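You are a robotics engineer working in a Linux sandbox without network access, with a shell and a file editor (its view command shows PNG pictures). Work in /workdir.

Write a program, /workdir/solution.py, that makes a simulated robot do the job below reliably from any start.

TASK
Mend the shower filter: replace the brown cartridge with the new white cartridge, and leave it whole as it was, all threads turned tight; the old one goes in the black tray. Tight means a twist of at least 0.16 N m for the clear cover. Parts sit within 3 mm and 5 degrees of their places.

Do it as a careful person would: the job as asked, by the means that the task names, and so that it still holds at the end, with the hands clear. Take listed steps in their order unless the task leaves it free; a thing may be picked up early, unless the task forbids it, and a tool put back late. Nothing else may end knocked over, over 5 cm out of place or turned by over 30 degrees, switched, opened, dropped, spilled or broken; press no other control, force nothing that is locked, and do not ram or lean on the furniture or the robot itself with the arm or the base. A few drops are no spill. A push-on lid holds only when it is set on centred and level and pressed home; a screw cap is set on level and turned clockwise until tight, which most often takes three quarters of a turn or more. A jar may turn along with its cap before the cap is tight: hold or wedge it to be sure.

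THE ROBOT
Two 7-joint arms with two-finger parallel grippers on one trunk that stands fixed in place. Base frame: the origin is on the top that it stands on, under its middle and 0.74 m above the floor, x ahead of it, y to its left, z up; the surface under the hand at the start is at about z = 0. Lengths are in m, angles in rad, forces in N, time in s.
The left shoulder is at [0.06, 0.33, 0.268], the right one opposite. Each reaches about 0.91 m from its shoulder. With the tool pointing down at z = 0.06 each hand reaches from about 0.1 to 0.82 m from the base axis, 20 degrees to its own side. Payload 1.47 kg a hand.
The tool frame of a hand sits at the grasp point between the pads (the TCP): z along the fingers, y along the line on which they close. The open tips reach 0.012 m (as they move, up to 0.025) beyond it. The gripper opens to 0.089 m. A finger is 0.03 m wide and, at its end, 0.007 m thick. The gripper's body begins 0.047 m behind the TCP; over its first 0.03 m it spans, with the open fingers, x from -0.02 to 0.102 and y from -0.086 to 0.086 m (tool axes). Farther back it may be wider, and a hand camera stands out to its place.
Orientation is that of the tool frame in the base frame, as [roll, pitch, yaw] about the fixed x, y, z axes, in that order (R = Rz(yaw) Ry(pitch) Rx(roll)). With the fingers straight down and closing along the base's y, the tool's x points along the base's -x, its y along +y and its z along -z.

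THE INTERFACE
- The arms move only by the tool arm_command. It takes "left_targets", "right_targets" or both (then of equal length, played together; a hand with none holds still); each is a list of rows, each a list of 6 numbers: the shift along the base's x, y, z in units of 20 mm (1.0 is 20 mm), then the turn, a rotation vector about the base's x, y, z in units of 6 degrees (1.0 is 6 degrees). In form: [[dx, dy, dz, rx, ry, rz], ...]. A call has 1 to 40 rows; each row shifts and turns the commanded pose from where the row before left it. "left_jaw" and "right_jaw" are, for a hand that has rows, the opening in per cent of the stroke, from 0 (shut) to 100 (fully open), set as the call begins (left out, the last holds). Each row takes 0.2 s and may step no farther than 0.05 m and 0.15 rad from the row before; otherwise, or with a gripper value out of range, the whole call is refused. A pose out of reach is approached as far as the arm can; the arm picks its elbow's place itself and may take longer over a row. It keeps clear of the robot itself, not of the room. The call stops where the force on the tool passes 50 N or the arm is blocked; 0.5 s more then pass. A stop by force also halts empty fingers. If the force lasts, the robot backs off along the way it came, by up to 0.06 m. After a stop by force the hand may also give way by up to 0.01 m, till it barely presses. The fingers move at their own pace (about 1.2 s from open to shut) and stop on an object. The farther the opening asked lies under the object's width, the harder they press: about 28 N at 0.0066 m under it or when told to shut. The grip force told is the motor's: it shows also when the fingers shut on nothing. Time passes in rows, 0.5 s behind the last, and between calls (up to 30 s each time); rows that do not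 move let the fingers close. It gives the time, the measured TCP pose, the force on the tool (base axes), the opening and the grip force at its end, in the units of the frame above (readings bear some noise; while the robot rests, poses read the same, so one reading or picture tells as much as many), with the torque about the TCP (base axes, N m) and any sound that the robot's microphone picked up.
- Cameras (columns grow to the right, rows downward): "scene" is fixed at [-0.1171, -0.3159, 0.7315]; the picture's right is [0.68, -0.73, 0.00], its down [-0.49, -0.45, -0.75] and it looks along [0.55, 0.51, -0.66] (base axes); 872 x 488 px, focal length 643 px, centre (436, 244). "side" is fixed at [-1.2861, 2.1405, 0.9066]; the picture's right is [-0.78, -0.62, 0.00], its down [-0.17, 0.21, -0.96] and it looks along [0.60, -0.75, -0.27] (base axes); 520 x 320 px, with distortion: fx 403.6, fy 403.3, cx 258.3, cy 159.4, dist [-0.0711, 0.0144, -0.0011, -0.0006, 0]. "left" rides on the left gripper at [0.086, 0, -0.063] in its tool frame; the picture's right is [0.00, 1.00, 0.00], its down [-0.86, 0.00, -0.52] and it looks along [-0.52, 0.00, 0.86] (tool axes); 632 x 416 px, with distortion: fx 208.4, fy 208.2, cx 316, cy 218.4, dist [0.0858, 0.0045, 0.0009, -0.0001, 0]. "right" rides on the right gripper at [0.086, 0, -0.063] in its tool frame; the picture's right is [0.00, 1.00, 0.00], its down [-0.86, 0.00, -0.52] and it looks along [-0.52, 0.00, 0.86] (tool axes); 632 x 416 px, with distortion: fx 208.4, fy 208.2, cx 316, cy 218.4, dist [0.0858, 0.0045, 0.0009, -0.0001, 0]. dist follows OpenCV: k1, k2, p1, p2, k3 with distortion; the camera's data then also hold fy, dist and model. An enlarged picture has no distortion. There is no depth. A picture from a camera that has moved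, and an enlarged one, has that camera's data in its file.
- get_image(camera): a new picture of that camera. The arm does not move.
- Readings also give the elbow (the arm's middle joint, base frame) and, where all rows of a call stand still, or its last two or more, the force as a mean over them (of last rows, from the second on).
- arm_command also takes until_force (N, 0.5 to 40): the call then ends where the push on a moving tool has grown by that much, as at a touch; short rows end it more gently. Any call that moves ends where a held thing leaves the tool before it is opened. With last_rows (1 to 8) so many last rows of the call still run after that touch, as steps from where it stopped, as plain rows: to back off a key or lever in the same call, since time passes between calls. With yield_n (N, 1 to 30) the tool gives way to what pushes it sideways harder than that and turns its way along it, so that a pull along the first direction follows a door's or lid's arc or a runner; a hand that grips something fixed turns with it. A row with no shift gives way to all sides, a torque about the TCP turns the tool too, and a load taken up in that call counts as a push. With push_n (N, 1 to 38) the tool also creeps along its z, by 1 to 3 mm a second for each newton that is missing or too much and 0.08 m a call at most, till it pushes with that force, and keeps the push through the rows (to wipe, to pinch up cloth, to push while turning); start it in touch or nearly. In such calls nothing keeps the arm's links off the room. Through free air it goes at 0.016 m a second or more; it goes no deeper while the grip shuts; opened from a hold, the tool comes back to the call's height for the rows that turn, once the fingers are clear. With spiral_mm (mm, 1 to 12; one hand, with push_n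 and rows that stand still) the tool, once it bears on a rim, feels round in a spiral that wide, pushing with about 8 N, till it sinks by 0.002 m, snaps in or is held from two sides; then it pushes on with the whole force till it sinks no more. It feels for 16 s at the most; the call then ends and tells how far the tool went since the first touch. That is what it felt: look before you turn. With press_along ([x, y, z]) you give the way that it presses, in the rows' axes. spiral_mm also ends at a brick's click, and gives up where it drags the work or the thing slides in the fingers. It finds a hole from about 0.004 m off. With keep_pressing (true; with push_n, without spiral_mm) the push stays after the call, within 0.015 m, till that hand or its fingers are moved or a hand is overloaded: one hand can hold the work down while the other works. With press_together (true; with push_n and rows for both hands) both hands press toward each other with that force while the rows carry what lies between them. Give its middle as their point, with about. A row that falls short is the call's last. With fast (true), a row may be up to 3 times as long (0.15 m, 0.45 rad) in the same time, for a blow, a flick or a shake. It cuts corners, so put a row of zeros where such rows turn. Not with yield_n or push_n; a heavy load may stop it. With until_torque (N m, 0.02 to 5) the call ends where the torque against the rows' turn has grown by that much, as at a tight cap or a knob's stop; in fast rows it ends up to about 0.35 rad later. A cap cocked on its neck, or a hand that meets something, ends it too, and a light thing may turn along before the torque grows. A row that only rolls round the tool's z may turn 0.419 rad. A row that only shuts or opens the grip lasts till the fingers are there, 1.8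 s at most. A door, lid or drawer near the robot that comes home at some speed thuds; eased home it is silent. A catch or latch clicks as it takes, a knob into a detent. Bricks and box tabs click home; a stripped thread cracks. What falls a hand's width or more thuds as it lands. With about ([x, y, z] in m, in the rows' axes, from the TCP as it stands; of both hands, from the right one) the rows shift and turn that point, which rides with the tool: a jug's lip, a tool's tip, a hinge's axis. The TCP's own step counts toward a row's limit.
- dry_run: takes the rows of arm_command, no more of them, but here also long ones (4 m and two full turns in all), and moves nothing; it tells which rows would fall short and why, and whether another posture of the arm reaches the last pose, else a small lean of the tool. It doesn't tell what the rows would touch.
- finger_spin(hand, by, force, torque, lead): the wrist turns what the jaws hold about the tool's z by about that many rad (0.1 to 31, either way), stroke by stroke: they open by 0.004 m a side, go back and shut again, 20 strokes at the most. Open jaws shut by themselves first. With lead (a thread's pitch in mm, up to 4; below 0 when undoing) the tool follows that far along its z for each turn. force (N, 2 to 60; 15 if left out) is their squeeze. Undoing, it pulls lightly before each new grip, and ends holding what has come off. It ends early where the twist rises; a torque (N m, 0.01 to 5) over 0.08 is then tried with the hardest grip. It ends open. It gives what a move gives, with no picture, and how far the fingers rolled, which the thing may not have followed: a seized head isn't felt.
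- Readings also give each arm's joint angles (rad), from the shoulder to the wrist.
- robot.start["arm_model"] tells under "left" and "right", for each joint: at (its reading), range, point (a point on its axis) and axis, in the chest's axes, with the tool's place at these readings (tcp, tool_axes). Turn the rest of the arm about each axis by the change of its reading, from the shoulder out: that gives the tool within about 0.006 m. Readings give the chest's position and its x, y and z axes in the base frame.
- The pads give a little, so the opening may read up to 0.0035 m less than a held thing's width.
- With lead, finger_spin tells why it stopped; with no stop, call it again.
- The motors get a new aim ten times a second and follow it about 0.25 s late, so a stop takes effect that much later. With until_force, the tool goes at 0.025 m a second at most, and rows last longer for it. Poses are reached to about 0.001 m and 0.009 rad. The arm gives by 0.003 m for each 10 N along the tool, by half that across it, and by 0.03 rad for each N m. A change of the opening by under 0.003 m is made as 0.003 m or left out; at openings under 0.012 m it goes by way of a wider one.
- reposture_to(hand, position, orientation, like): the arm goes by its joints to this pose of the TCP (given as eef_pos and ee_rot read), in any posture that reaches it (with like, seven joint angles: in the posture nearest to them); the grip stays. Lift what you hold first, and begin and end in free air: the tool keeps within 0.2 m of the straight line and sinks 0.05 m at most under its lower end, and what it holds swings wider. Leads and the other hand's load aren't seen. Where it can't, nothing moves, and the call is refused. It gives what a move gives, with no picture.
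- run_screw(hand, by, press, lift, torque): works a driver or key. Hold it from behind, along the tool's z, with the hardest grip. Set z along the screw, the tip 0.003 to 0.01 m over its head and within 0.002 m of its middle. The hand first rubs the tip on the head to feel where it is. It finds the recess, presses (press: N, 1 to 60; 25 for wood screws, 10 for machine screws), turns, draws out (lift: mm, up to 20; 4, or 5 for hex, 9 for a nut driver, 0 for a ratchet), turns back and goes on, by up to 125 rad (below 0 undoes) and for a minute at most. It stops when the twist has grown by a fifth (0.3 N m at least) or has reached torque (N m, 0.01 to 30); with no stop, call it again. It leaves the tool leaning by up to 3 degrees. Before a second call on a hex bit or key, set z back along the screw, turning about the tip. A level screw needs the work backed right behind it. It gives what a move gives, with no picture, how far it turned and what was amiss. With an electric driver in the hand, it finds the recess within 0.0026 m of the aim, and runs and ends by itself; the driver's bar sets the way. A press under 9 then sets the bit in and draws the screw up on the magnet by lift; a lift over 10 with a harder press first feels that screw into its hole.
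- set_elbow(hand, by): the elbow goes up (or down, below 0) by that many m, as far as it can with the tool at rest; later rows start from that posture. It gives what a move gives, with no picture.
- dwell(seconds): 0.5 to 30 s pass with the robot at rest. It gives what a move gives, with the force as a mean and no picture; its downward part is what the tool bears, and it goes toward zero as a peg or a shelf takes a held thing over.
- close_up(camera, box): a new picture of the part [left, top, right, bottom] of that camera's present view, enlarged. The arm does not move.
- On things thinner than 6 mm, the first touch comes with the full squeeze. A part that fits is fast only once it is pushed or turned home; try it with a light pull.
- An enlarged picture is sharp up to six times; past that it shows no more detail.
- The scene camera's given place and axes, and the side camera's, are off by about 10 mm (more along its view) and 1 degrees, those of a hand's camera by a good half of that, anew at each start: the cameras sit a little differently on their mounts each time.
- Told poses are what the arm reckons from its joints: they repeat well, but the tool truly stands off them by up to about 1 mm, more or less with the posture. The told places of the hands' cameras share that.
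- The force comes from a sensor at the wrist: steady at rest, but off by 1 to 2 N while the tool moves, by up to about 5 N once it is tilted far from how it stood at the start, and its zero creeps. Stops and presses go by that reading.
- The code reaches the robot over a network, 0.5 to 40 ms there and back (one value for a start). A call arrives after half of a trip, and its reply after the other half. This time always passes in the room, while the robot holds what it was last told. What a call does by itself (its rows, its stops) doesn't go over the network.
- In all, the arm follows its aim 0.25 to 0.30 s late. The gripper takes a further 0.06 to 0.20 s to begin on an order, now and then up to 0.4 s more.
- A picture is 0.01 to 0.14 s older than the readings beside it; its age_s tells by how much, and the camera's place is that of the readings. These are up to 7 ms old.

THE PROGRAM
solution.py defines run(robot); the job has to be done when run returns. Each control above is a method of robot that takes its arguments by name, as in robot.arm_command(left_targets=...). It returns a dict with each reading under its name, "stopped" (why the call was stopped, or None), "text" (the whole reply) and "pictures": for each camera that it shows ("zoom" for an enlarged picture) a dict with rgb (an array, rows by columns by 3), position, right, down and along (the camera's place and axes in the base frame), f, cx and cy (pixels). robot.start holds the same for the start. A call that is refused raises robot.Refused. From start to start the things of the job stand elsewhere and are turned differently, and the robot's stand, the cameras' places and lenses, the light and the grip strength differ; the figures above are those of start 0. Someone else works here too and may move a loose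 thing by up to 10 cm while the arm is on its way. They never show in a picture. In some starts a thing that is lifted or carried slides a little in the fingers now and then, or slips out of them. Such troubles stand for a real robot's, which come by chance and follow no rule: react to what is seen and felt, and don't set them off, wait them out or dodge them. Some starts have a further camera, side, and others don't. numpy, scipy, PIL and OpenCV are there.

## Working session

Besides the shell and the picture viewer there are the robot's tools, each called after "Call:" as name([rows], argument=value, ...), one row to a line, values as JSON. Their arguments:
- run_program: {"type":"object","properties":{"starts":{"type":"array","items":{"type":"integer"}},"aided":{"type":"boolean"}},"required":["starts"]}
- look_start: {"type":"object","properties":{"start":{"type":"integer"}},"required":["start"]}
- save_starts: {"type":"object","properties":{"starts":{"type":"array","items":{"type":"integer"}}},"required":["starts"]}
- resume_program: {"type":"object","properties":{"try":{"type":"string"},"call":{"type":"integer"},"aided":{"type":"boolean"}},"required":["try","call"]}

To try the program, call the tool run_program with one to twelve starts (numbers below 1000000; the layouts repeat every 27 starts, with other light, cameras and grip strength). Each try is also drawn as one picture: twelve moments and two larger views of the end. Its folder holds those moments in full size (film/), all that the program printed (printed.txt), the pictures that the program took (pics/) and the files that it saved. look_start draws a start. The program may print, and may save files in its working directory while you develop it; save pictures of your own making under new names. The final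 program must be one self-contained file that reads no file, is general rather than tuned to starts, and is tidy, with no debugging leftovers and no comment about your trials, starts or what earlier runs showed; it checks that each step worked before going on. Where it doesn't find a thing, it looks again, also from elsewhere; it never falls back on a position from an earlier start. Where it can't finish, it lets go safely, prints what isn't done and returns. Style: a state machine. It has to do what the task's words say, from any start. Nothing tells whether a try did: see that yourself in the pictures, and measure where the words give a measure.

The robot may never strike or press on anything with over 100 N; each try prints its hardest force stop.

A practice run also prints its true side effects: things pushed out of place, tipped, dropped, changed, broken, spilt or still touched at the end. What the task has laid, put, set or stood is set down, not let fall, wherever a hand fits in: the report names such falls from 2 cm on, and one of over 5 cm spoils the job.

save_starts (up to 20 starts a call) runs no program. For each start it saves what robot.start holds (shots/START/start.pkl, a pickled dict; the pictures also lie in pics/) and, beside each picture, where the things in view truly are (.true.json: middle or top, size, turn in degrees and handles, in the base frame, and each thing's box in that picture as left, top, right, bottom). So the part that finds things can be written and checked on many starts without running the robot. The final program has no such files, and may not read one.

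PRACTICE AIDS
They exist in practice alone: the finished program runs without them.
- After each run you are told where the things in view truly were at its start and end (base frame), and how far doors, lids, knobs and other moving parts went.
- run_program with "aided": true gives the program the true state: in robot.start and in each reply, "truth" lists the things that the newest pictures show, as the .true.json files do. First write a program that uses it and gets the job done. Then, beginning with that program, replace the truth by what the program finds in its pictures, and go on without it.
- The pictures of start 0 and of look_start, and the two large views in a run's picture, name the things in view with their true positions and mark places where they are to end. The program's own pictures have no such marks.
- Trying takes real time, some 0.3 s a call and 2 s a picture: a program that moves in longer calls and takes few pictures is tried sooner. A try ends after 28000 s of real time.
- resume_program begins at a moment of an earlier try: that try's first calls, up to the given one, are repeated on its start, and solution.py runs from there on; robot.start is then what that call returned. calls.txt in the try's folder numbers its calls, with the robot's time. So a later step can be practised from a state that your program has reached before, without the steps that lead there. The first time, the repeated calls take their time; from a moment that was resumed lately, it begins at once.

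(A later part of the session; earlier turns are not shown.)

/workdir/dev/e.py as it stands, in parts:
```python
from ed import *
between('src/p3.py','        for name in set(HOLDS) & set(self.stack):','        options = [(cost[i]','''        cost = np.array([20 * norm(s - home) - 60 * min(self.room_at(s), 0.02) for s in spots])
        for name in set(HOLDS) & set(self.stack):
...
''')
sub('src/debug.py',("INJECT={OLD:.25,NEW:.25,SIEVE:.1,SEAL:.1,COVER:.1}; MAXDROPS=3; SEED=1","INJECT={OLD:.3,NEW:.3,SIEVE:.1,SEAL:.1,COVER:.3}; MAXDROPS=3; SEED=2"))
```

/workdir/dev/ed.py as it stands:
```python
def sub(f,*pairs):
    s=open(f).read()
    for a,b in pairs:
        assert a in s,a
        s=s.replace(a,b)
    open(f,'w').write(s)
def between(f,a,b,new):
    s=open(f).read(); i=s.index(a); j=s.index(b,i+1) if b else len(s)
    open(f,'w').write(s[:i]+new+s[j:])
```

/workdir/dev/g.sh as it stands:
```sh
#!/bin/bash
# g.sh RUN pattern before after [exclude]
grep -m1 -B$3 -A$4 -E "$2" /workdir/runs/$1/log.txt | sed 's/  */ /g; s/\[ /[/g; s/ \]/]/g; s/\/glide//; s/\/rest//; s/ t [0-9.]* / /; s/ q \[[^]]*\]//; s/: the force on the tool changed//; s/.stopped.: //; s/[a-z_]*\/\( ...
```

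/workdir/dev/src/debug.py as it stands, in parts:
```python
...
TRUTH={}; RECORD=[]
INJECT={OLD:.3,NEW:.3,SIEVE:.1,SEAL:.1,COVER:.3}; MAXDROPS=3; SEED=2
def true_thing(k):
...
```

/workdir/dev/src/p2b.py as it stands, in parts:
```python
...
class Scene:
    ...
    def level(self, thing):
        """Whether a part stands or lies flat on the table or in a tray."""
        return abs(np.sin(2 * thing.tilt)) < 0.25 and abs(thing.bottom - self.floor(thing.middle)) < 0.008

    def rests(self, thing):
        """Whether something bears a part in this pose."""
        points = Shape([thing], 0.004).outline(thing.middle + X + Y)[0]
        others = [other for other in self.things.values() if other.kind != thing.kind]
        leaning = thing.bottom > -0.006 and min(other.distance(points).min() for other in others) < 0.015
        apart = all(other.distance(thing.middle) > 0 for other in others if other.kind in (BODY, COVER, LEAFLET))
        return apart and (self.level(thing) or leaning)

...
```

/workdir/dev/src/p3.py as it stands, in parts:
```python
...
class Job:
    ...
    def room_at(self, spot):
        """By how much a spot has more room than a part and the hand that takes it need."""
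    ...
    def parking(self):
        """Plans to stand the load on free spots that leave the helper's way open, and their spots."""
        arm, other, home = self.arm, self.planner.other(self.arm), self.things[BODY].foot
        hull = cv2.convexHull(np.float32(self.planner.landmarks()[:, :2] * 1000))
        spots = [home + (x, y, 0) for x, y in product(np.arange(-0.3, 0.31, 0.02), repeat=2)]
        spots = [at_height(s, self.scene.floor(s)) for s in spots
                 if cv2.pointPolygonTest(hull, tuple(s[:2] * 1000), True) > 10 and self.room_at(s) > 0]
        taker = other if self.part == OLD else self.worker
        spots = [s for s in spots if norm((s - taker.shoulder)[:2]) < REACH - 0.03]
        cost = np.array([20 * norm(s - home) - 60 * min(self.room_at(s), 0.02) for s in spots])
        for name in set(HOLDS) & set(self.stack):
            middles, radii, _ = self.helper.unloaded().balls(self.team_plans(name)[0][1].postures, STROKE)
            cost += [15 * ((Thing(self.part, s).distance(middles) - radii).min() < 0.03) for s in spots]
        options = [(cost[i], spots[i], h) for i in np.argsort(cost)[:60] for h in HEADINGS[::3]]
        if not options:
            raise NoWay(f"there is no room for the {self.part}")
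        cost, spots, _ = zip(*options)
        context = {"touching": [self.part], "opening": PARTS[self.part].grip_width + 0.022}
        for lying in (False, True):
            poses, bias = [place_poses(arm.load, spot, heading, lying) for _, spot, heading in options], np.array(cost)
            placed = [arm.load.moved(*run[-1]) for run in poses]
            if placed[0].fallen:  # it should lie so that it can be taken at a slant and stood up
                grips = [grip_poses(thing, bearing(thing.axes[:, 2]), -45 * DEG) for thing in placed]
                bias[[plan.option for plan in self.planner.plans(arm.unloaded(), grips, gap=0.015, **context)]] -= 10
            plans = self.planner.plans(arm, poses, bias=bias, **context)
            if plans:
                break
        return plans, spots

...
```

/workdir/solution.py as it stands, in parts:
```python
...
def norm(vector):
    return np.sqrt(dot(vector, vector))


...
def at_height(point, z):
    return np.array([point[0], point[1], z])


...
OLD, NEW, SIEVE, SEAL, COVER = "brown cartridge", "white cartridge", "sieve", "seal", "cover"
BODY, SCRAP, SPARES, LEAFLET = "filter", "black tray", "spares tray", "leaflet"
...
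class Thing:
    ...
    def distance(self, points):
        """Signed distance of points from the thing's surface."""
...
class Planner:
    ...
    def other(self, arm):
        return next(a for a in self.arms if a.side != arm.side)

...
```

```bash
cd /workdir/dev; ./g.sh 027_start23 "park: the brown cartridge slipped" 0 22; for s in 24 25 26; do echo "== $s"; grep -h "INJECTED\|slipped" /workdir/runs/027_start$s/log.txt; done
```

```text
park: the brown cartridge slipped from the fingers
STATE recover brown cartridge right cpu 79
 #324 back_off/jaw r [0.4332 0.2251 0.2538] F [-0.1 0. -0.2] Mz 0.01 w 0.018 0.1 
STATE search brown cartridge right cpu 79
 #325 look_from/swing/swing r [0.5056 -0.1635 0.4217] F [-0.1 0.1 -0.7] Mz 0.01 w 0.018 0.3 {'unlike': array([-0.1 , 0. , 0.1 , 0. , 0.01, -0.01, -0.0
 #326 look_from/swing/swing r [0.3295 -0.4785 0.3792] F [0.1 0.3 -0.9] Mz 0.02 w 0.018 0.0 
 #327 search/travel/swing l [0.4338 0.2285 0.29] F [-0.4 0. 0.3] Mz -0.02 w 0.07 0.1 
 #328 spread/jaw l [0.4338 0.2285 0.29] F [-0.2 -0.1 0.4] Mz -0.02 w 0.0888 0.1 
 T brown cartridge [0.513, 0.104, 0.074] 115.0 2
 #329 search/review/look get_image
 V sift 8281 1.39 1.15 1.00 brown e[-4.9 8.6 -25.5] tilt 0/2
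 V sight fit 0.73 brown e[-6.9 9.8 -25.5] tilt 0/2 
 V sight fit 0.73 brown e[-7. 9.8 -25.5] tilt 0/2 
 V sight fit 0.74 brown e[-7. 9.9 -25.5] tilt 0/2 
 V sight fit 0.74 brown e[-6.9 9.8 -25.5] tilt 0/2 
 V sight fit 0.71 brown e[-6.6 9.7 -25.5] tilt 0/2 
 V sight fit 0.74 brown e[-6.8 9.7 -25.5] tilt 0/2 
 V sift 89304 0.52 0.46 0.43 brown e[-15.2 -25.6 -54.] tilt 90/2
 V sight fit 0.16 brown e[12.9 5.6 -54.] tilt 90/2 
== 24
INJECTED drop brown cartridge pull/withdraw/glide [0.2386 0.1112 0.1491]
discard: the brown cartridge slipped from the fingers
pick: the white cartridge slipped from the fingers
== 25
INJECTED drop cover park/set_down/settle/glide [0.1348 0.0093 0.1518]
park: the cover slipped from the fingers
INJECTED drop brown cartridge pull/withdraw/jaw/rest [0.2379 0.1108 0.1502]
discard: the brown cartridge slipped from the fingers
INJECTED drop seal fit/settle/glide [0.2512 0.1293 0.1515]
fit: the seal slipped from the fingers
== 26
INJECTED drop cover park/travel/swing [0.203  0.1158 0.1503]
park: the cover slipped from the fingers
INJECTED drop seal pull/withdraw/stand_by/look_from/travel/swing [0.2002 0.1171 0.1485]
park: the seal slipped from the fingers
park: the seal slipped from the fingers
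INJECTED drop sieve park/travel/swing [0.2009 0.1158 0.1506]
park: the sieve slipped from the fingers
```

```bash
cd /workdir/dev; for s in 23 24; do echo "== $s"; awk '/^  #/{n=$1} /^STATE|^INJ|slipped/{print n, $0}' /workdir/runs/027_start$s/log.txt | sed 's/ cpu.*//; s/STATE //' | cut -c1-50 | tr '\n' ';'; echo; done; cp /workdir/solution.py /tmp/sol_keep.py; printf 'def run(robot):\n    robot.dwell(seconds=1)\n' > /workdir/solution.py
```

```text
== 23
 survey None left;#17 calibrate cover right;#27 loosen cover right;#63 unscrew cover right;#99 park cover right;#103 INJECTED drop cover park/set_down/settle/glid;#106 park: the cover slipped from the fingers;#106 recover cover right;#107 search cover right;#125 pick cover right;#133 park cover right;#146 pull seal right;#162 pull: the seal slipped from the fingers;#162 recover seal right;#169 search seal right;#192 pull seal right;#215 park seal right;#227 pick sieve right;#235 park sieve right;#235 INJECTED drop sieve park/travel/swing [0.5111;#238 park: the sieve slipped from the fingers;#238 recover sieve right;#239 search sieve right;#274 pick sieve right;#282 park sieve right;#294 pull brown cartridge right;#317 INJECTED drop brown cartridge pull/withdraw/g;#322 discard brown cartridge right;#322 park brown cartridge right;#323 park: the brown cartridge slipped from the fi;#323 recover brown cartridge right;#324 search brown cartridge right;#348 calibrate brown cartridge left;#371 pick brown cartridge left;#383 recover brown cartridge left;#383 search brown cartridge left;#408 pull brown cartridge right;#433 discard brown cartridge right;#433 park brown cartridge right;#447 pick brown cartridge left;#454 discard brown cartridge left;#467 pick white cartridge right;#476 pick: the white cartridge slipped from the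 fi;#476 recover white cartridge right;#477 search white cartridge right;#497 pick white cartridge right;#504 fit white cartridge right;#543 press white cartridge right;#581 pick sieve right;#588 fit sieve right;#601 press sieve right;#608 pick seal right;#614 recover seal right;#616 pick seal right;#626 fit seal right;#645 press seal right;#685 pick cover right;#692 fit cover right;#707 screw cover right;#741 tighten cover right;#782 check cover right;#792 finish cover right;
== 24
 survey None left;#13 calibrate cover left;#22 loosen cover left;#51 unscrew cover left;#85 park cover left;#97 pull seal left;#117 park seal left;#129 pick sieve left;#137 park sieve left;#149 pull brown cartridge left;#166 INJECTED drop brown cartridge pull/withdraw/g;#171 discard brown cartridge left;#172 discard: the brown cartridge slipped from the;#172 recover brown cartridge left;#173 search brown cartridge left;#201 pull brown cartridge left;#222 discard brown cartridge left;#234 pick white cartridge left;#243 pick: the white cartridge slipped from the fi;#243 recover white cartridge left;#245 search white cartridge left;#267 pick white cartridge left;#274 fit white cartridge left;#301 press white cartridge left;#328 pick sieve left;#335 fit sieve left;#347 press sieve left;#353 pick seal left;#360 fit seal left;#375 press seal left;#402 pick cover left;#409 fit cover left;#422 screw cover left;#452 tighten cover left;#483 check cover left;#489 finish cover left;
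```

Call:
resume_program(try="027_start23", call=146)

```text
start 23: the program ran to its end; ended at 212 s after 1 calls; force stops 0; side effects: none; picture: runs/028_start23/film.png
truly, at the start (base frame, m): shower filter body middle [0.503, 0.093, 0.024], turned 64.0 degrees; white cartridge middle [0.468, -0.084, 0.054], turned 83.0 degrees; steel sieve middle [0.503, 0.093, 0.087], turned 64.0 degrees; red seal middle [0.503, 0.093, 0.097], turned 64.0 degrees; clear cover middle [0.503, 0.093, 0.078], turned 64.0 degrees; brown cartridge middle [0.503, 0.093, 0.061], turned 64.0 degrees; black tray top [0.487, 0.317, 0.005], turned 58.0 degrees; spares tray middle [0.433, -0.125, 0.008], turned 83.0 degrees; shower filter leaflet middle [0.181, 0.025, 0.133], turned 91.0 degrees; black tray middle [0.487, 0.317, 0.011], turned 58.0 degrees
truly, at the end (base frame, m): shower filter body middle [0.509, 0.101, 0.024], turned 105.0 degrees; white cartridge middle [0.484, -0.119, 0.054], turned 66.0 degrees; steel sieve middle [0.509, 0.101, 0.087], turned 105.0 degrees; red seal middle [0.509, 0.101, 0.097], turned 105.0 degrees; clear cover middle [0.388, -0.061, 0.048], turned 6.0 degrees; brown cartridge middle [0.509, 0.101, 0.061], turned 105.0 degrees; black tray top [0.487, 0.317, 0.005], turned 58.0 degrees; spares tray middle [0.433, -0.125, 0.008], turned 83.0 degrees; shower filter leaflet middle [0.181, 0.025, 0.133], turned 91.0 degrees; black tray middle [0.487, 0.317, 0.011], turned 58.0 degrees; toy boat middle [0.5, -0.45, 0.018], turned 160.0 degrees
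```

Call:
resume_program(try="027_start24", call=245)

```text
start 24: the program ran to its end; ended at 416 s after 1 calls; force stops 0; side effects: none; picture: runs/029_start24/film.png
truly, at the start (base frame, m): shower filter body middle [0.232, 0.117, 0.024], turned -111.0 degrees; white cartridge middle [0.232, 0.264, 0.054], turned -89.0 degrees; steel sieve middle [0.232, 0.117, 0.087], turned -111.0 degrees; red seal middle [0.232, 0.117, 0.097], turned -111.0 degrees; clear cover middle [0.232, 0.117, 0.078], turned -111.0 degrees; brown cartridge middle [0.232, 0.117, 0.061], turned -111.0 degrees; black tray top [0.221, -0.052, 0.005], turned -80.0 degrees; shower filter leaflet middle [0.551, 0.095, 0.133], turned -98.0 degrees; black tray middle [0.221, -0.052, 0.011], turned -80.0 degrees; spares tray middle [0.261, 0.31, 0.008], turned -89.0 degrees; toy boat middle [0.2, 0.65, 0.018], turned -20.0 degrees
truly, at the end (base frame, m): shower filter body middle [0.237, 0.111, 0.024], turned -33.0 degrees; white cartridge middle [0.245, 0.27, 0.054], turned -85.0 degrees; steel sieve middle [0.357, -0.048, 0.005], turned -158.0 degrees; red seal middle [0.118, 0.111, 0.005], turned 153.0 degrees; clear cover middle [0.359, 0.091, 0.043], turned -61.0 degrees; brown cartridge middle [0.223, -0.05, 0.054], turned -39.0 degrees; black tray top [0.221, -0.052, 0.005], turned -80.0 degrees; spares tray middle [0.261, 0.31, 0.008], turned -89.0 degrees; black tray middle [0.221, -0.052, 0.011], turned -80.0 degrees; shower filter leaflet middle [0.551, 0.095, 0.133], turned -98.0 degrees; toy boat middle [0.2, 0.65, 0.018], turned -20.0 degrees
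```

Call:
resume_program(try="027_start23", call=467)

```text
start 23: the program ran to its end; ended at 617 s after 1 calls; force stops 0; side effects: filter old was dropped, not set down; picture: runs/030_start23/film.png
truly, at the start (base frame, m): shower filter body middle [0.503, 0.093, 0.024], turned 64.0 degrees; white cartridge middle [0.468, -0.084, 0.054], turned 83.0 degrees; steel sieve middle [0.503, 0.093, 0.087], turned 64.0 degrees; red seal middle [0.503, 0.093, 0.097], turned 64.0 degrees; clear cover middle [0.503, 0.093, 0.078], turned 64.0 degrees; brown cartridge middle [0.503, 0.093, 0.061], turned 64.0 degrees; black tray top [0.487, 0.317, 0.005], turned 58.0 degrees; spares tray middle [0.433, -0.125, 0.008], turned 83.0 degrees; shower filter leaflet middle [0.181, 0.025, 0.133], turned 91.0 degrees; black tray middle [0.487, 0.317, 0.011], turned 58.0 degrees
truly, at the end (base frame, m): shower filter body middle [0.515, 0.106, 0.024], turned 105.0 degrees; white cartridge middle [0.484, -0.119, 0.054], turned 66.0 degrees; steel sieve middle [0.392, 0.064, 0.005], turned 22.0 degrees; red seal middle [0.393, 0.143, 0.005], turned 93.0 degrees; clear cover middle [0.388, -0.061, 0.048], turned 6.0 degrees; brown cartridge middle [0.513, 0.107, 0.083], turned 105.0 degrees; black tray top [0.487, 0.317, 0.005], turned 58.0 degrees; folding card middle [0.163, -0.69, 0.132], turned 90.0 degrees; toy boat middle [0.5, -0.45, 0.018], turned 160.0 degrees; black tray middle [0.487, 0.317, 0.011], turned 58.0 degrees
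```

Call:
resume_program(try="027_start23", call=479)

```text
start 23: the program ran to its end; ended at 636 s after 1 calls; force stops 0; side effects: filter old was dropped, not set down; picture: runs/031_start23/film.png
truly, at the start (base frame, m): shower filter body middle [0.503, 0.093, 0.024], turned 64.0 degrees; white cartridge middle [0.468, -0.084, 0.054], turned 83.0 degrees; steel sieve middle [0.503, 0.093, 0.087], turned 64.0 degrees; red seal middle [0.503, 0.093, 0.097], turned 64.0 degrees; clear cover middle [0.503, 0.093, 0.078], turned 64.0 degrees; brown cartridge middle [0.503, 0.093, 0.061], turned 64.0 degrees; black tray top [0.487, 0.317, 0.005], turned 58.0 degrees; spares tray middle [0.433, -0.125, 0.008], turned 83.0 degrees; shower filter leaflet middle [0.181, 0.025, 0.133], turned 91.0 degrees; black tray middle [0.487, 0.317, 0.011], turned 58.0 degrees
truly, at the end (base frame, m): shower filter body middle [0.515, 0.106, 0.024], turned 105.0 degrees; white cartridge middle [0.485, -0.118, 0.054], turned 75.0 degrees; steel sieve middle [0.392, 0.064, 0.005], turned 22.0 degrees; red seal middle [0.393, 0.143, 0.005], turned 93.0 degrees; clear cover middle [0.388, -0.061, 0.048], turned 6.0 degrees; brown cartridge middle [0.513, 0.107, 0.083], turned 105.0 degrees; black tray top [0.487, 0.317, 0.005], turned 58.0 degrees; spares tray middle [0.433, -0.125, 0.008], turned 83.0 degrees; shower filter leaflet middle [0.181, 0.025, 0.133], turned 91.0 degrees; toy boat middle [0.5, -0.45, 0.018], turned 160.0 degrees; black tray middle [0.487, 0.317, 0.011], turned 58.0 degrees
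```

```bash
cd /workdir/dev; cp /tmp/sol_keep.py /workdir/solution.py; cat src/p1.py
```

```text
"""Replace the cartridge of a shower filter with a two-armed robot.

The filter is a stack: body, cartridge (push fit), sieve (loose), seal (push
fit) and a screwed cover.  One hand, the worker, handles the parts from above;
the other, the helper, holds the filter down while the push fits are pulled.
Things are found by matching their outlines in the hand cameras' pictures.
The job itself is the state machine in class Job.
"""
from collections import Counter
from contextlib import suppress
from copy import copy
from dataclasses import dataclass, field
from enum import Enum, auto
from functools import cached_property
from itertools import product, takewhile

import cv2
import numpy as np
from scipy.spatial.transform import Rotation

X, Y, Z = np.eye(3)
DEG = np.pi / 180


class Stuck(Exception):
    """A step cannot be carried out."""


class NoWay(Stuck):
    """An arm has no clear posture or path for a move."""


class Lost(Stuck):
    """A thing is not where it was last known to be."""

    def __init__(self, thing, how):
        super().__init__(f"the {thing.kind} {how}")
        self.thing = thing


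# ---------------------------------------------------------------- geometry

def turn(axis, angle):
    """Rotation matrices about a unit axis, one for each angle."""
    cross = np.cross(np.eye(3), axis)
    angle = np.asarray(angle, float)[..., None, None]
    return np.eye(3) + np.sin(angle) * cross + (1 - np.cos(angle)) * (cross @ cross)


def apply(rotation, vector):
    return (rotation @ np.asarray(vector)[..., None])[..., 0]


def inverse(rotation):
    return np.swapaxes(rotation, -1, -2)


def dot(a, b):
    return np.einsum("...i,...i", a, b)


def norm(vector):
    return np.sqrt(dot(vector, vector))


def unit(vector):
    return vector / np.maximum(norm(vector), 1e-12)[..., None]


def wrap(angle):
    return (angle + np.pi) % (2 * np.pi) - np.pi


def bearing(vector):
    return np.arctan2(vector[1], vector[0])


def at_height(point, z):
    return np.array([point[0], point[1], z])


def hand_axes(heading, lean=0.0):
    """Tool axes with the fingers down, leaning toward where the camera looks."""
    return turn(Z, heading) @ turn(Y, -lean) @ np.diag([-1.0, 1.0, -1.0])


def tip_reach(opening):
    """How far the finger tips stand beyond the TCP; they swing on 55 mm links."""
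    return np.sqrt(0.055 ** 2 - ((opening - 0.017) / 2) ** 2) - 0.0296


# ------------------------------------------------------------------ things

@dataclass(frozen=True)
class Part:
    radius: float
    height: float
    seat: float        # height of its underside in the whole filter
    mouth: float       # height at which it meets the part that takes it
    grip_at: float     # height of the finger tips over its underside
    grip_width: float


OLD, NEW, SIEVE, SEAL, COVER = "brown cartridge", "white cartridge", "sieve", "seal", "cover"
BODY, SCRAP, SPARES, LEAFLET = "filter", "black tray", "spares tray", "leaflet"
PARTS = {
    OLD: Part(0.020, 0.097, 0.012, 0.047, 0.076, 0.0115),
    NEW: Part(0.020, 0.097, 0.012, 0.047, 0.046, 0.040),
    SIEVE: Part(0.020, 0.010, 0.082, 0.109, 0.0015, 0.040),
    SEAL: Part(0.0135, 0.010, 0.092, 0.109, 0.0015, 0.027),
    COVER: Part(0.029, 0.085, 0.035, 0.109, 0.042, 0.058),
}
TRAYS = {SCRAP: (0.065, 0.080, 0.022), SPARES: (0.105, 0.1125, 0.016)}  # half sides, height
TRAY_FLOOR, TRAY_WALL = 0.005, 0.008
DRUM = 0.070  # height of a cartridge without its stem
SHEET_HALF, SHEET_FOOT, SHEET_TOP = 0.21, np.array([0, -0.0965, 0.002]), np.array([0, 0.045, 0.265])


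@dataclass
class Thing:
    kind: str
    foot: np.ndarray  # the middle of its underside
    axes: np.ndarray = field(default_factory=lambda: np.eye(3))

    @property
    def middle(self):
        return self.foot + self.axes[:, 2] * (PARTS[self.kind].height / 2 if self.kind in PARTS else 0)

    @property
    def tilt(self):
        return np.arccos(np.clip(self.axes[2, 2], -1, 1))

    @property
    def fallen(self):
        return self.tilt > 25 * DEG

    @property
    def bottom(self):
        """The height of this part's lowest point."""
        part = PARTS[self.kind]
        return self.middle[2] - part.height / 2 * abs(np.cos(self.tilt)) - part.radius * np.sin(self.tilt)

    def axis_at(self, z):
        return self.foot + self.axes[:, 2] * (z - self.foot[2]) / self.axes[2, 2]

    def moved(self, shift, rotation=np.eye(3), about=0.0):
        return Thing(self.kind, rotation @ (self.foot - about) + about + shift, rotation @ self.axes)

    def covers(self, points):
        """Whether points lie over this tray."""
        return (np.abs((points - self.foot) @ self.axes)[..., :2] < TRAYS[self.kind][:2]).all(-1)

    def corners(self):
        """Points round what the thing stands on."""
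        a, b = TRAYS.get(self.kind, (SHEET_HALF, -SHEET_FOOT[1]) if self.kind == LEAFLET else (0.02, 0.02))[:2]
        return [self.foot + self.axes @ (x, y, 0) for x, y in product((-a, a), (-b, b))]

    def solids(self):
        """Boxes (three half sizes) and cylinders (two), with middle and axes."""
        square = np.eye(3)
        if self.kind in PARTS:
            part = PARTS[self.kind]
            return [((part.radius, part.height / 2), Z * part.height / 2, square)]
        if self.kind == BODY:
            return [((0.029, 0.0235), Z * 0.0235, square), ((0.049, 0.013, 0.016), Z * 0.016, square)]
        if self.kind in TRAYS:
            a, b, h = TRAYS[self.kind]
            w = TRAY_WALL / 2
            return ([((a, b, TRAY_FLOOR), np.zeros(3), square)]
                    + [((w, b, h), X * s * (a - w), square) for s in (-1, 1)]
                    + [((a, w, h), Y * s * (b - w), square) for s in (-1, 1)])
        slope = SHEET_TOP - SHEET_FOOT
        return [((SHEET_HALF, norm(slope) / 2, 0.006), SHEET_FOOT + slope / 2,
                 turn(X, np.arctan2(slope[2], slope[1]))),
                ((SHEET_HALF, 0.05, 0.15), Y * 0.045, square)]

    def distance(self, points):
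        """Signed distance of points from the thing's surface."""
        local = (points - self.foot) @ self.axes
        nearest = np.inf
        for half, middle, axes in self.solids():
            p = np.abs((local - middle) @ axes)
            if len(half) == 2:
                p = np.stack([norm(p[..., :2]), p[..., 2]], -1)
            out = p - half
            nearest = np.minimum(nearest, norm(np.maximum(out, 0)) + np.minimum(out.max(-1), 0))
        return nearest


# -------------------------------------------------------------------- arms

STROKE = 0.0888
GIVE = 0.0003  # m per N along the tool
# Balls that cover the right arm with all joints at zero: link, x, y, z from the shoulder, radius.
LINK_BALLS = np.array([
    (0, 0, 0, -.22, .06), (0, 0, 0, -.16, .055), (0, 0, 0, -.11, .055),
    (1, 0, 0, -.06, .055), (1, 0, 0, 0, .057), (1, 0, .045, 0, .052), (2, 0, .085, 0, .052),
    (2, 0, .09, .055, .05), (2, 0, .085, .11, .052), (2, 0, .045, .11, .052), (2, 0, 0, .115, .06),
    (3, 0, 0, .18, .06), (3, .03, .03, .24, .055), (3, .0525, .025, .293, .055),
    (3, .0525, -.03, .293, .055), (4, .0525, -.07, .293, .058), (4, .015, -.08, .35, .05),
    (4, -.025, -.07, .41, .055), (4, -.025, -.01, .41, .055), (4, -.025, 0, .46, .05),
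    (5, -.025, 0, .51, .05), (5, -.025, -.05, .57, .045), (5, -.025, -.062, .6355, .048),
    (6, -.025, -.02, .6355, .047), (6, -.025, .028, .6355, .047), (6, -.065, .018, .6355, .047),
    (6, -.101, 0, .625, .043), (6, -.101, 0, .668, .042)])
# Balls that cover the gripper's body, the box on its back and the camera, in tool axes.
HAND_BALLS = np.array([
    (0, 0, -.172, .044), (0, .012, -.13, .038), (0, -.012, -.13, .038),
    (0, .022, -.095, .033), (0, -.022, -.095, .033),
    (0, .03, -.066, .025), (0, 0, -.066, .025), (0, -.03, -.066, .025),
    (-.042, .007, -.093, .018), (-.042, -.007, -.093, .018), (-.042, 0, -.11, .02),
    (.06, 0, -.11, .013), (.094, 0, -.083, .021)])
MAST_BALLS = np.array([(.01, 0, .03, .06)] + [(.02 - .27 * z, 0, z, .04) for z in np.arange(.08, .7, .05)])


class Arm:
    """Kinematics, readings and plain moves of one arm."""

    def __init__(self, robot, side, readings):
        self.robot, self.side, self.readings = robot, side, readings
        model = robot.start["arm_model"][side]
        chest = np.array(robot.start["chest position"])
        self.limits = np.array(model["range"])
        self.pivots, self.spindles = np.array(model["point"]) + chest, unit(np.array(model["axis"]))
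        frames = self.frames(-np.array(model["at"]))
        self.pivots = np.array([r @ p + t for (r, t), p in zip(frames, self.pivots)])
        self.spindles = np.round([r @ a for (r, _), a in zip(frames, self.spindles)])
        rotation, shift = frames[7]
        self.zero_tcp = rotation @ (model["tcp"] + chest) + shift
        self.zero_axes = np.round(rotation @ np.array(model["tool_axes"]).T)
        self.shoulder = self.pivots[0]
        self.sense = self.spindles[0, 2]  # the arms are mirror images
        self.outward = np.sign(self.shoulder[1])
        self.load = None          # the held part, as a Thing in tool axes
        self.mount = np.zeros(6)  # correction of the camera's told place and axes
        self.calibrated = False

    # Kinematics, each for any array of postures.

    def frames(self, q):
        rotation, shift = turn(Z, 0 * q[..., 0]), 0 * q[..., :3]
        frames = [(rotation, shift)]
        for i, (pivot, spindle) in enumerate(zip(self.pivots, self.spindles)):
            step = turn(spindle, q[..., i])
            shift = shift + apply(rotation, pivot - step @ pivot)
            rotation = rotation @ step
            frames.append((rotation, shift))
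        return frames

    def pose_at(self, q):
        rotation, shift = self.frames(q)[7]
        return rotation @ self.zero_tcp + shift, rotation @ self.zero_axes

    def postures(self, tcp, axes, roll):
        """The four postures that give a tool pose with the last joint at roll; NaN for none."""
        upper, fore = self.pivots[3] - self.shoulder, self.pivots[5] - self.pivots[3]
        wrist = axes @ self.zero_axes.T @ turn(Z, -self.sense * roll)
        span = tcp - wrist @ (self.zero_tcp - self.pivots[5]) - self.shoulder
        with np.errstate(invalid="ignore", divide="ignore"):
            bend = np.arccos((norm(span) ** 2 - upper @ upper - fore @ fore) / (2 * norm(upper) * norm(fore)))
            q4 = bend + np.arctan2(upper[0], upper[2]) - np.arctan2(fore[0], fore[2])
            chord, line, hinge = unit(upper + turn(Y, q4) @ fore), unit(span), wrist[..., 1]
            slant = q4 - np.arctan2(chord[..., 0], chord[..., 2])
            along = (hinge * line).sum(-1)
            across = hinge - along[..., None] * line
            cosine = (-along / np.tan(slant) / norm(across))[..., None]
            sine = np.sqrt(1 - cosine ** 2)
        flat = np.stack([chord, np.cross(Y, chord), np.broadcast_to(Y, chord.shape)], -2)
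        found = []
        for elbow, flip in product((-1, 1), repeat=2):
            normal = cosine * unit(across) + elbow * sine * np.cross(line, unit(across))
            ball = np.stack([line, normal, np.cross(line, normal)], -1) @ flat
            rest = inverse(ball @ turn(Y, q4)) @ wrist
            found.append(np.stack([
                self.sense * np.arctan2(flip * ball[..., 1, 2], flip * ball[..., 0, 2]),
                flip * np.arccos(np.clip(ball[..., 2, 2], -1, 1)),
                self.sense * np.arctan2(flip * ball[..., 2, 1], -flip * ball[..., 2, 0]),
                q4,
                self.sense * np.arctan2(-rest[..., 0, 1], rest[..., 1, 1]),
                np.arctan2(-rest[..., 2, 0], rest[..., 2, 2]),
                np.broadcast_to(wrap(roll), q4.shape)], -1))
        return np.array(found)

    def easy_roll(self, tcp, axes):
        """The last joint's angle that turns the wrist toward the shoulder."""
        back = apply(self.zero_axes @ inverse(axes), self.shoulder - tcp)
        return -self.sense * np.arctan2(back[..., 1], back[..., 0])

    def balls(self, q, opening=None):
        """Middles, radii and links of the balls round the arm; fingers and load are link 8."""
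        opening = self.opening if opening is None else opening
        tip, half = tip_reach(opening), opening / 2
        knuckles = [(0, s * (half + out), z, radius) for s in (-1, 1) for out, z, radius in
                    ((0.034, 2 * tip - 0.092, 0.013), (0.012, tip - 0.05, 0.016))]
        fingers = [(x, s * (half + 0.004), tip - back, 0.007) for s, x, back in
                   product((-1, 1), (-0.009, 0.009), (0.007, 0.025))]
        if self.load:
            part = PARTS[self.load.kind]
            end = min(part.radius, part.height / 2)
            fingers += [(*(self.load.foot + self.load.axes[:, 2] * h), part.radius)
                        for h in np.linspace(end, part.height - end, 3)]
        hand = np.vstack([HAND_BALLS, knuckles, fingers])
        middles = np.vstack([LINK_BALLS[:, 1:4] * (1, -self.outward, 1) + self.shoulder,
                             hand[:, :3] @ self.zero_axes.T + self.zero_tcp])
        links = np.r_[LINK_BALLS[:, 0], [7] * (len(hand) - len(fingers)), [8] * len(fingers)]
        placed = [middles[np.minimum(links, 7) == i] @ inverse(rotation) + shift[..., None, :]
                  for i, (rotation, shift) in enumerate(self.frames(q))]
        return np.concatenate(placed, -2), np.r_[LINK_BALLS[:, 4], hand[:, 3]], links

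    # Readings.

    def read(self, name):
        return np.array(self.readings[f"{self.side}_{name}"], float)

    tcp = property(lambda self: self.read("eef_pos"))
    axes = property(lambda self: Rotation.from_euler("xyz", self.read("ee_rot")).as_matrix())
    heading = property(lambda self: np.arctan2(-self.axes[0, 1], self.axes[1, 1]))
    joints = property(lambda self: self.read("joint angles"))
    opening = property(lambda self: float(self.read("grip_width")))
    push = property(lambda self: self.read("force")[2])
    twist = property(lambda self: self.read("moment")[2])

    def carried(self):
        """The held part in base axes."""
        return Thing(self.load.kind, self.tcp + self.axes @ self.load.foot, self.axes @ self.load.axes)

    def take(self, thing):
        self.load = Thing(thing.kind, (thing.foot - self.tcp) @ self.axes, self.axes.T @ thing.axes)

    def unloaded(self):
        """The arm without what it holds, to plan later moves with."""
        arm = copy(self)
        arm.load = None
        return arm

    # Moves.

    def call(self, control, **arguments):
        reply = getattr(self.robot, control)(**arguments)
        self.readings.update(reply)
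        if self.load and "left the tool" in (reply["stopped"] or ""):
            self.readings.update(self.robot.dwell(seconds=1.5))
        if self.load and self.opening < 0.005:
            lost, self.load = self.carried(), None
            raise Lost(lost, "slipped from the fingers")
        return reply

    def rows(self, steps, **options):
        """Play steps (shift in m, turn in rad); tell whether they ran to their end."""
        options[f"{self.side}_targets"] = (np.array(steps) / np.repeat([0.02, 6 * DEG], 3)).tolist()
        return not self.call("arm_command", **options)["stopped"]

    def rest(self, rows=2, **options):
        self.rows(np.zeros((rows, 6)), **options)

    def jaw(self, opening):
        self.rest(1, **{f"{self.side}_jaw": float(np.clip(100 * opening / STROKE, 0, 100))})

    def spread(self, opening):
        if abs(opening - self.opening) > 0.003:
            self.jaw(opening)

    def grip(self, width, name):
        self.jaw(0.0)
        if not -0.0045 < width - self.opening < (0.012 if name == SEAL else 0.0045):
            raise Stuck(f"the {self.side} hand has no proper grip on the {name}")

    def glide(self, tcp, axes=None, pace=0.02, **options):
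        """Move in a straight line, by pace in each row."""
        swing = np.zeros(3) if axes is None else Rotation.from_matrix(axes @ self.axes.T).as_rotvec()
        count = int(np.clip(np.ceil(max(norm(tcp - self.tcp) / pace, norm(swing) / 0.12)), 1, 40))
        return self.rows([np.r_[tcp - self.tcp, swing] / count] * count, **options)

    def rise(self, by, pace=0.02):
        self.glide(self.tcp + Z * by, pace=pace)

    def settle(self, tcp, axes, within=0.002):
        """Reach a pose in free air."""
        for _ in range(3):
            if norm((tcp - self.tcp) * (1, 1, 0.3)) < within and np.abs(axes - self.axes).max() < 0.01:
                break
            self.glide(tcp, axes, pace=0.01)

    def feel(self, tcp, force=4.0, axes=None, pace=0.004):
        """Move until the pose is reached or something holds the tool; tell which."""
        for _ in range(4):
            before = self.tcp
            if self.glide(tcp, axes, pace, until_force=force):
                return norm(tcp - self.tcp) < 0.003 + GIVE * force
            if norm(self.tcp - before) < 0.001:
                break
        return False

    def spin(self, angle, pace=0.4, **options):
        """Turn the upright tool counterclockwise as seen from above."""
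        count = max(1, int(np.ceil(abs(angle) / pace)))
        return self.rows([np.r_[0, 0, 0, Z * angle / count]] * count, **options)

    def bear(self, height, force):
        """Push straight down to a height or a force, in steps that undo the arm's sideways give."""
        start, axes, sunk = self.tcp, self.axes, 0.0
        for _ in range(40):
            before = self.tcp[2]
            if before < height + 0.0005 or self.push > force:
                break
            self.glide(at_height(start, max(before - min(sunk, 0.002), height) - 0.0015), axes, pace=0.002)
            sunk = before - self.tcp[2]

    def ease(self):
        """Take back the downward push that the arm's give has stored."""
        start, axes = self.tcp, self.axes
        for _ in range(8):
            if self.push < 4:
                break
            self.glide(at_height(start, self.tcp[2] + GIVE * min(1.2 * self.push, 10)), axes)


# ---------------------------------------------------------------- planning

RANKS_TRIED = (0, 1, 3, 7, 15, 30, 60, 120)  # plans of neighbouring ranks are much alike


@dataclass
class Plan:
    cost: float
    option: int
    poses: list
    postures: np.ndarray


class Planner:
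    """Chooses postures and joint paths that keep the arms off the things and each other."""

    def __init__(self, arms, things):
        self.arms, self.things = arms, things
        self.random = np.random.default_rng(0)

    def other(self, arm):
        return next(a for a in self.arms if a.side != arm.side)

    def landmarks(self):
        """Points that span the part of the table which is known."""
        return np.array([arm.shoulder for arm in self.arms] + [p for thing in self.things.values() for p in thing.corners()])

    def clearance(self, arm, q, opening=None, touching=(), other_q=None):
        """The narrowest gap for each posture; the gripper may meet the things in touching."""
        middles, radii, links = arm.balls(q, opening)
        gaps = middles[..., 2] - radii
        if touching:
            gaps[..., links == 8] = 1.0
        if LEAFLET not in self.things:  # the tallest thing may stand anywhere
            gaps[..., links >= 4] -= SHEET_TOP[2]
        sides = self.landmarks()[:, 1]  # and others as tall may stand beside the workplace
        inside = np.minimum(middles[..., 1] - sides.min(), sides.max() - middles[..., 1]) + 0.14
        gaps = np.minimum(gaps, np.hypot(*np.maximum([inside, middles[..., 2] - SHEET_TOP[2]], 0)) - radii)
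        for name, thing in self.things.items():
            points = middles
            if touching and thing.kind in TRAYS:  # fingers may go down to a tray's floor
                points = middles.copy()
                points[..., links == 8, 2] = np.maximum(points[..., links == 8, 2], radii[links == 8] + 0.016)
            gap = thing.distance(points) - radii
            if name in touching:
                gap[..., links >= 7] = 1.0
            gaps = np.minimum(gaps, gap)
        least = gaps[..., links >= 2].min(-1)

        def between(mine, theirs, their_radii):
            a = middles[..., mine, :]
            square = (a * a).sum(-1)[..., None] + (theirs * theirs).sum(-1)[..., None, :] - 2 * a @ inverse(theirs)
            return (np.sqrt(np.abs(square)) - radii[mine, None] - their_radii).min((-1, -2))

        other = self.other(arm)
        theirs, their_radii, _ = other.balls(other.joints if other_q is None else other_q)
        trunk = links <= 2
        return np.min([least, between(links >= 2, theirs, their_radii) - 0.008,
                       between(links >= 2, MAST_BALLS[:, :3], MAST_BALLS[:, 3]) - 0.008,
                       between(links >= 6, middles[..., trunk, :], radii[trunk])], 0)

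    def plans(self, arm, options, rolls=12, bias=0.0, gap=0.003, **context):
        """Clear postures, best first, for options that each are a short run of tool poses."""
        tcp = np.array([[pose[0] for pose in option] for option in options])
        axes = np.array([[pose[1] for pose in option] for option in options])
        roll = arm.easy_roll(tcp[:, :1], axes[:, :1]) + np.arange(rolls)[:, None, None] * 2 * np.pi / rolls
        q = arm.postures(tcp, axes, roll)
        first, twin = q[..., :1, :], q[[1, 0, 3, 2]]
        q = np.where((norm(twin - first) < norm(q - first))[..., None], twin, q).reshape(-1, tcp.shape[1], 7)
        option = np.arange(len(q)) % len(options)
        slack = np.minimum(q - arm.limits[:, 0], arm.limits[:, 1] - q).min((1, 2))
        change = np.ptp(q, axis=1).max(-1)
        keep = (slack > 0.08) & (change < 1.0) & (q[..., 3].min(1) > 0.7) & (q[..., 5].min(1) > 0.15)
        q, option, slack, change = q[keep], option[keep], slack[keep], change[keep]
        if not len(q):
            return []
        gaps = self.clearance(arm, q, **context).min(1)
        rotation, shift = arm.frames(q[:, -1])[3]
        elbow = (rotation @ arm.pivots[3] + shift)[:, 2]
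        cost = (0.06 / np.clip(gaps, 0.001, 0.04) + 0.1 / np.minimum(slack, 0.5) + change - 4 * elbow
                + 0.5 * np.abs(q[:, 0, 2]) + 0.8 * np.abs(q[:, 0, 4]) + 0.15 * norm(q[:, 0] - arm.joints)
                + np.broadcast_to(bias, len(options))[option])
        return [Plan(cost[i], option[i], options[option[i]], q[i]) for i in np.argsort(cost) if gaps[i] > gap]

    def raised(self, arm, q, by):
        """The posture near q with the tool that much higher, or q if there is none."""
        tcp, axes = arm.pose_at(q)
        near = arm.postures(tcp + Z * by, axes, q[6] + np.linspace(-0.3, 0.3, 13)).reshape(-1, 7)
        near = near[((near > arm.limits[:, 0] + 0.05) & (near < arm.limits[:, 1] - 0.05)).all(1)]
        return near[np.argmin(norm(near - q))] if len(near) else q

    def route(self, arm, goal):
        """Postures that lead to the goal by clear straight lines of the joints, or None."""
        start = arm.joints
        ends = np.array([start, goal])
        end_gaps, end_tcps = self.clearance(arm, ends), arm.pose_at(ends)[0]

        def clear(stops):
            q = np.vstack([np.linspace(a, b, 3 + int(norm(b - a) / 0.06)) for a, b in zip([start] + stops, stops)])
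            wanted = (end_gaps - 0.003 + 0.1 * norm(arm.pose_at(q)[0][:, None] - end_tcps)).min(1)
            return (self.clearance(arm, q) > np.minimum(wanted, 0.022)).all()

        lifts = [[]] + [[self.raised(arm, q, by) for q in which] for by in (0.05, 0.11, 0.2)
                        for which in ([start], [goal], [start, goal])]
        for stops in lifts:
            if clear(stops + [goal]):
                return stops + [goal]
        first, last = self.raised(arm, start, 0.11), self.raised(arm, goal, 0.11)
        for spread in np.linspace(0.1, 1.0, 150):
            via = (first + last) / 2 + self.random.normal(0, spread, 7)
            via = np.clip(via, arm.limits[:, 0] + 0.1, arm.limits[:, 1] - 0.1)
            for stops in ([via, goal], [first, via, last, goal]):
                if clear(stops):
                    return stops
        return None

    def travel(self, arm, plans):
        """Take the arm to the first posture of the best plan that it can get to."""
        for plan in (plan for rank, plan in enumerate(plans) if rank in RANKS_TRIED):
            stops = self.route(arm, plan.postures[0])
            try:
                if stops and all(self.swing(arm, q) for q in stops):
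                    return plan
            except arm.robot.Refused:
                continue
        raise NoWay(f"the {arm.side} arm has no clear way")

    def swing(self, arm, goal):
        """Follow a straight line of the joints, in pieces so short that the robot keeps to it."""
        line = arm.pose_at(np.linspace(arm.joints, goal, 12))[0]
        bulge = norm(line - np.linspace(line[0], line[-1], 12)).max()
        if bulge > 0.12 or line[:, 2].min() < line[[0, -1], 2].min() - 0.03:
            return self.swing(arm, (arm.joints + goal) / 2) and self.swing(arm, goal)
        tcp, axes = arm.pose_at(goal)
        if np.abs(goal - arm.joints).max() > 0.01:
            arm.call("reposture_to", hand=arm.side, position=tcp.tolist(), like=goal.tolist(),
                     orientation=Rotation.from_matrix(axes).as_euler("xyz").tolist())
        return norm(arm.tcp - tcp) < 0.01 and np.abs(goal - arm.joints).max() < 0.5
```

```bash
cd /workdir/dev; python - <<'E'
from ed import *
sub('src/p2b.py',('''        apart = all(other.distance(thing.middle) > 0 for other in others if other.kind in (BODY, COVER, LEAFLET))
''','''        core = at_height(thing.middle, 0.02) if self.level(thing) else thing.middle
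        apart = all(other.distance(core) > 0 for other in others if other.kind in (BODY, COVER, LEAFLET))
'''))
sub('src/p3.py',('''        cost = np.array([20 * norm(s - home) - 60 * min(self.room_at(s), 0.02) for s in spots])
''','''        cost = np.array([20 * norm(s - home) - 60 * min(self.room_at(s), 0.02) - 40 * min(norm(s), 0.22) for s in spots])
'''))
sub('src/debug.py',('INJECT={OLD:.3,NEW:.3,SIEVE:.1,SEAL:.1,COVER:.3}; MAXDROPS=3','INJECT={}; MAXDROPS=3'))
E
./build.sh debug; cat build.sh; tail -3 /workdir/solution.py | cut -c1-100
```

```text
1867 /workdir/solution.py
#!/bin/bash
# build.sh stub|debug|final
cd /workdir/dev/src
case $1 in
 stub) cat p1.py stub.py p3.py debug.py;;
 debug) cat p1.py p2a.py p2b.py p3.py debug.py;;
 final) cat p1.py p2a.py p2b.py p3.py;;
esac > /workdir/solution.py
python3 -m pyflakes /workdir/solution.py 2>/dev/null; python3 -c "import ast;ast.parse(open('/workdir/solution.py').read())"; wc -l /workdir/solution.py
    pickle.dump(dict(start={k:v for k,v in robot.start.items() if k!='pictures'},record=RECORD),open
    print('.\n'*0,end=''); LOG.close(); sys.stdout=OUT; print(*[l for l in open('log.txt') if not l.
    print('SUMMARY calls',p.n,'pictures',len(RECORD),'setbacks',{(k[0].name,k[1]):v for k,v in job.s
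```

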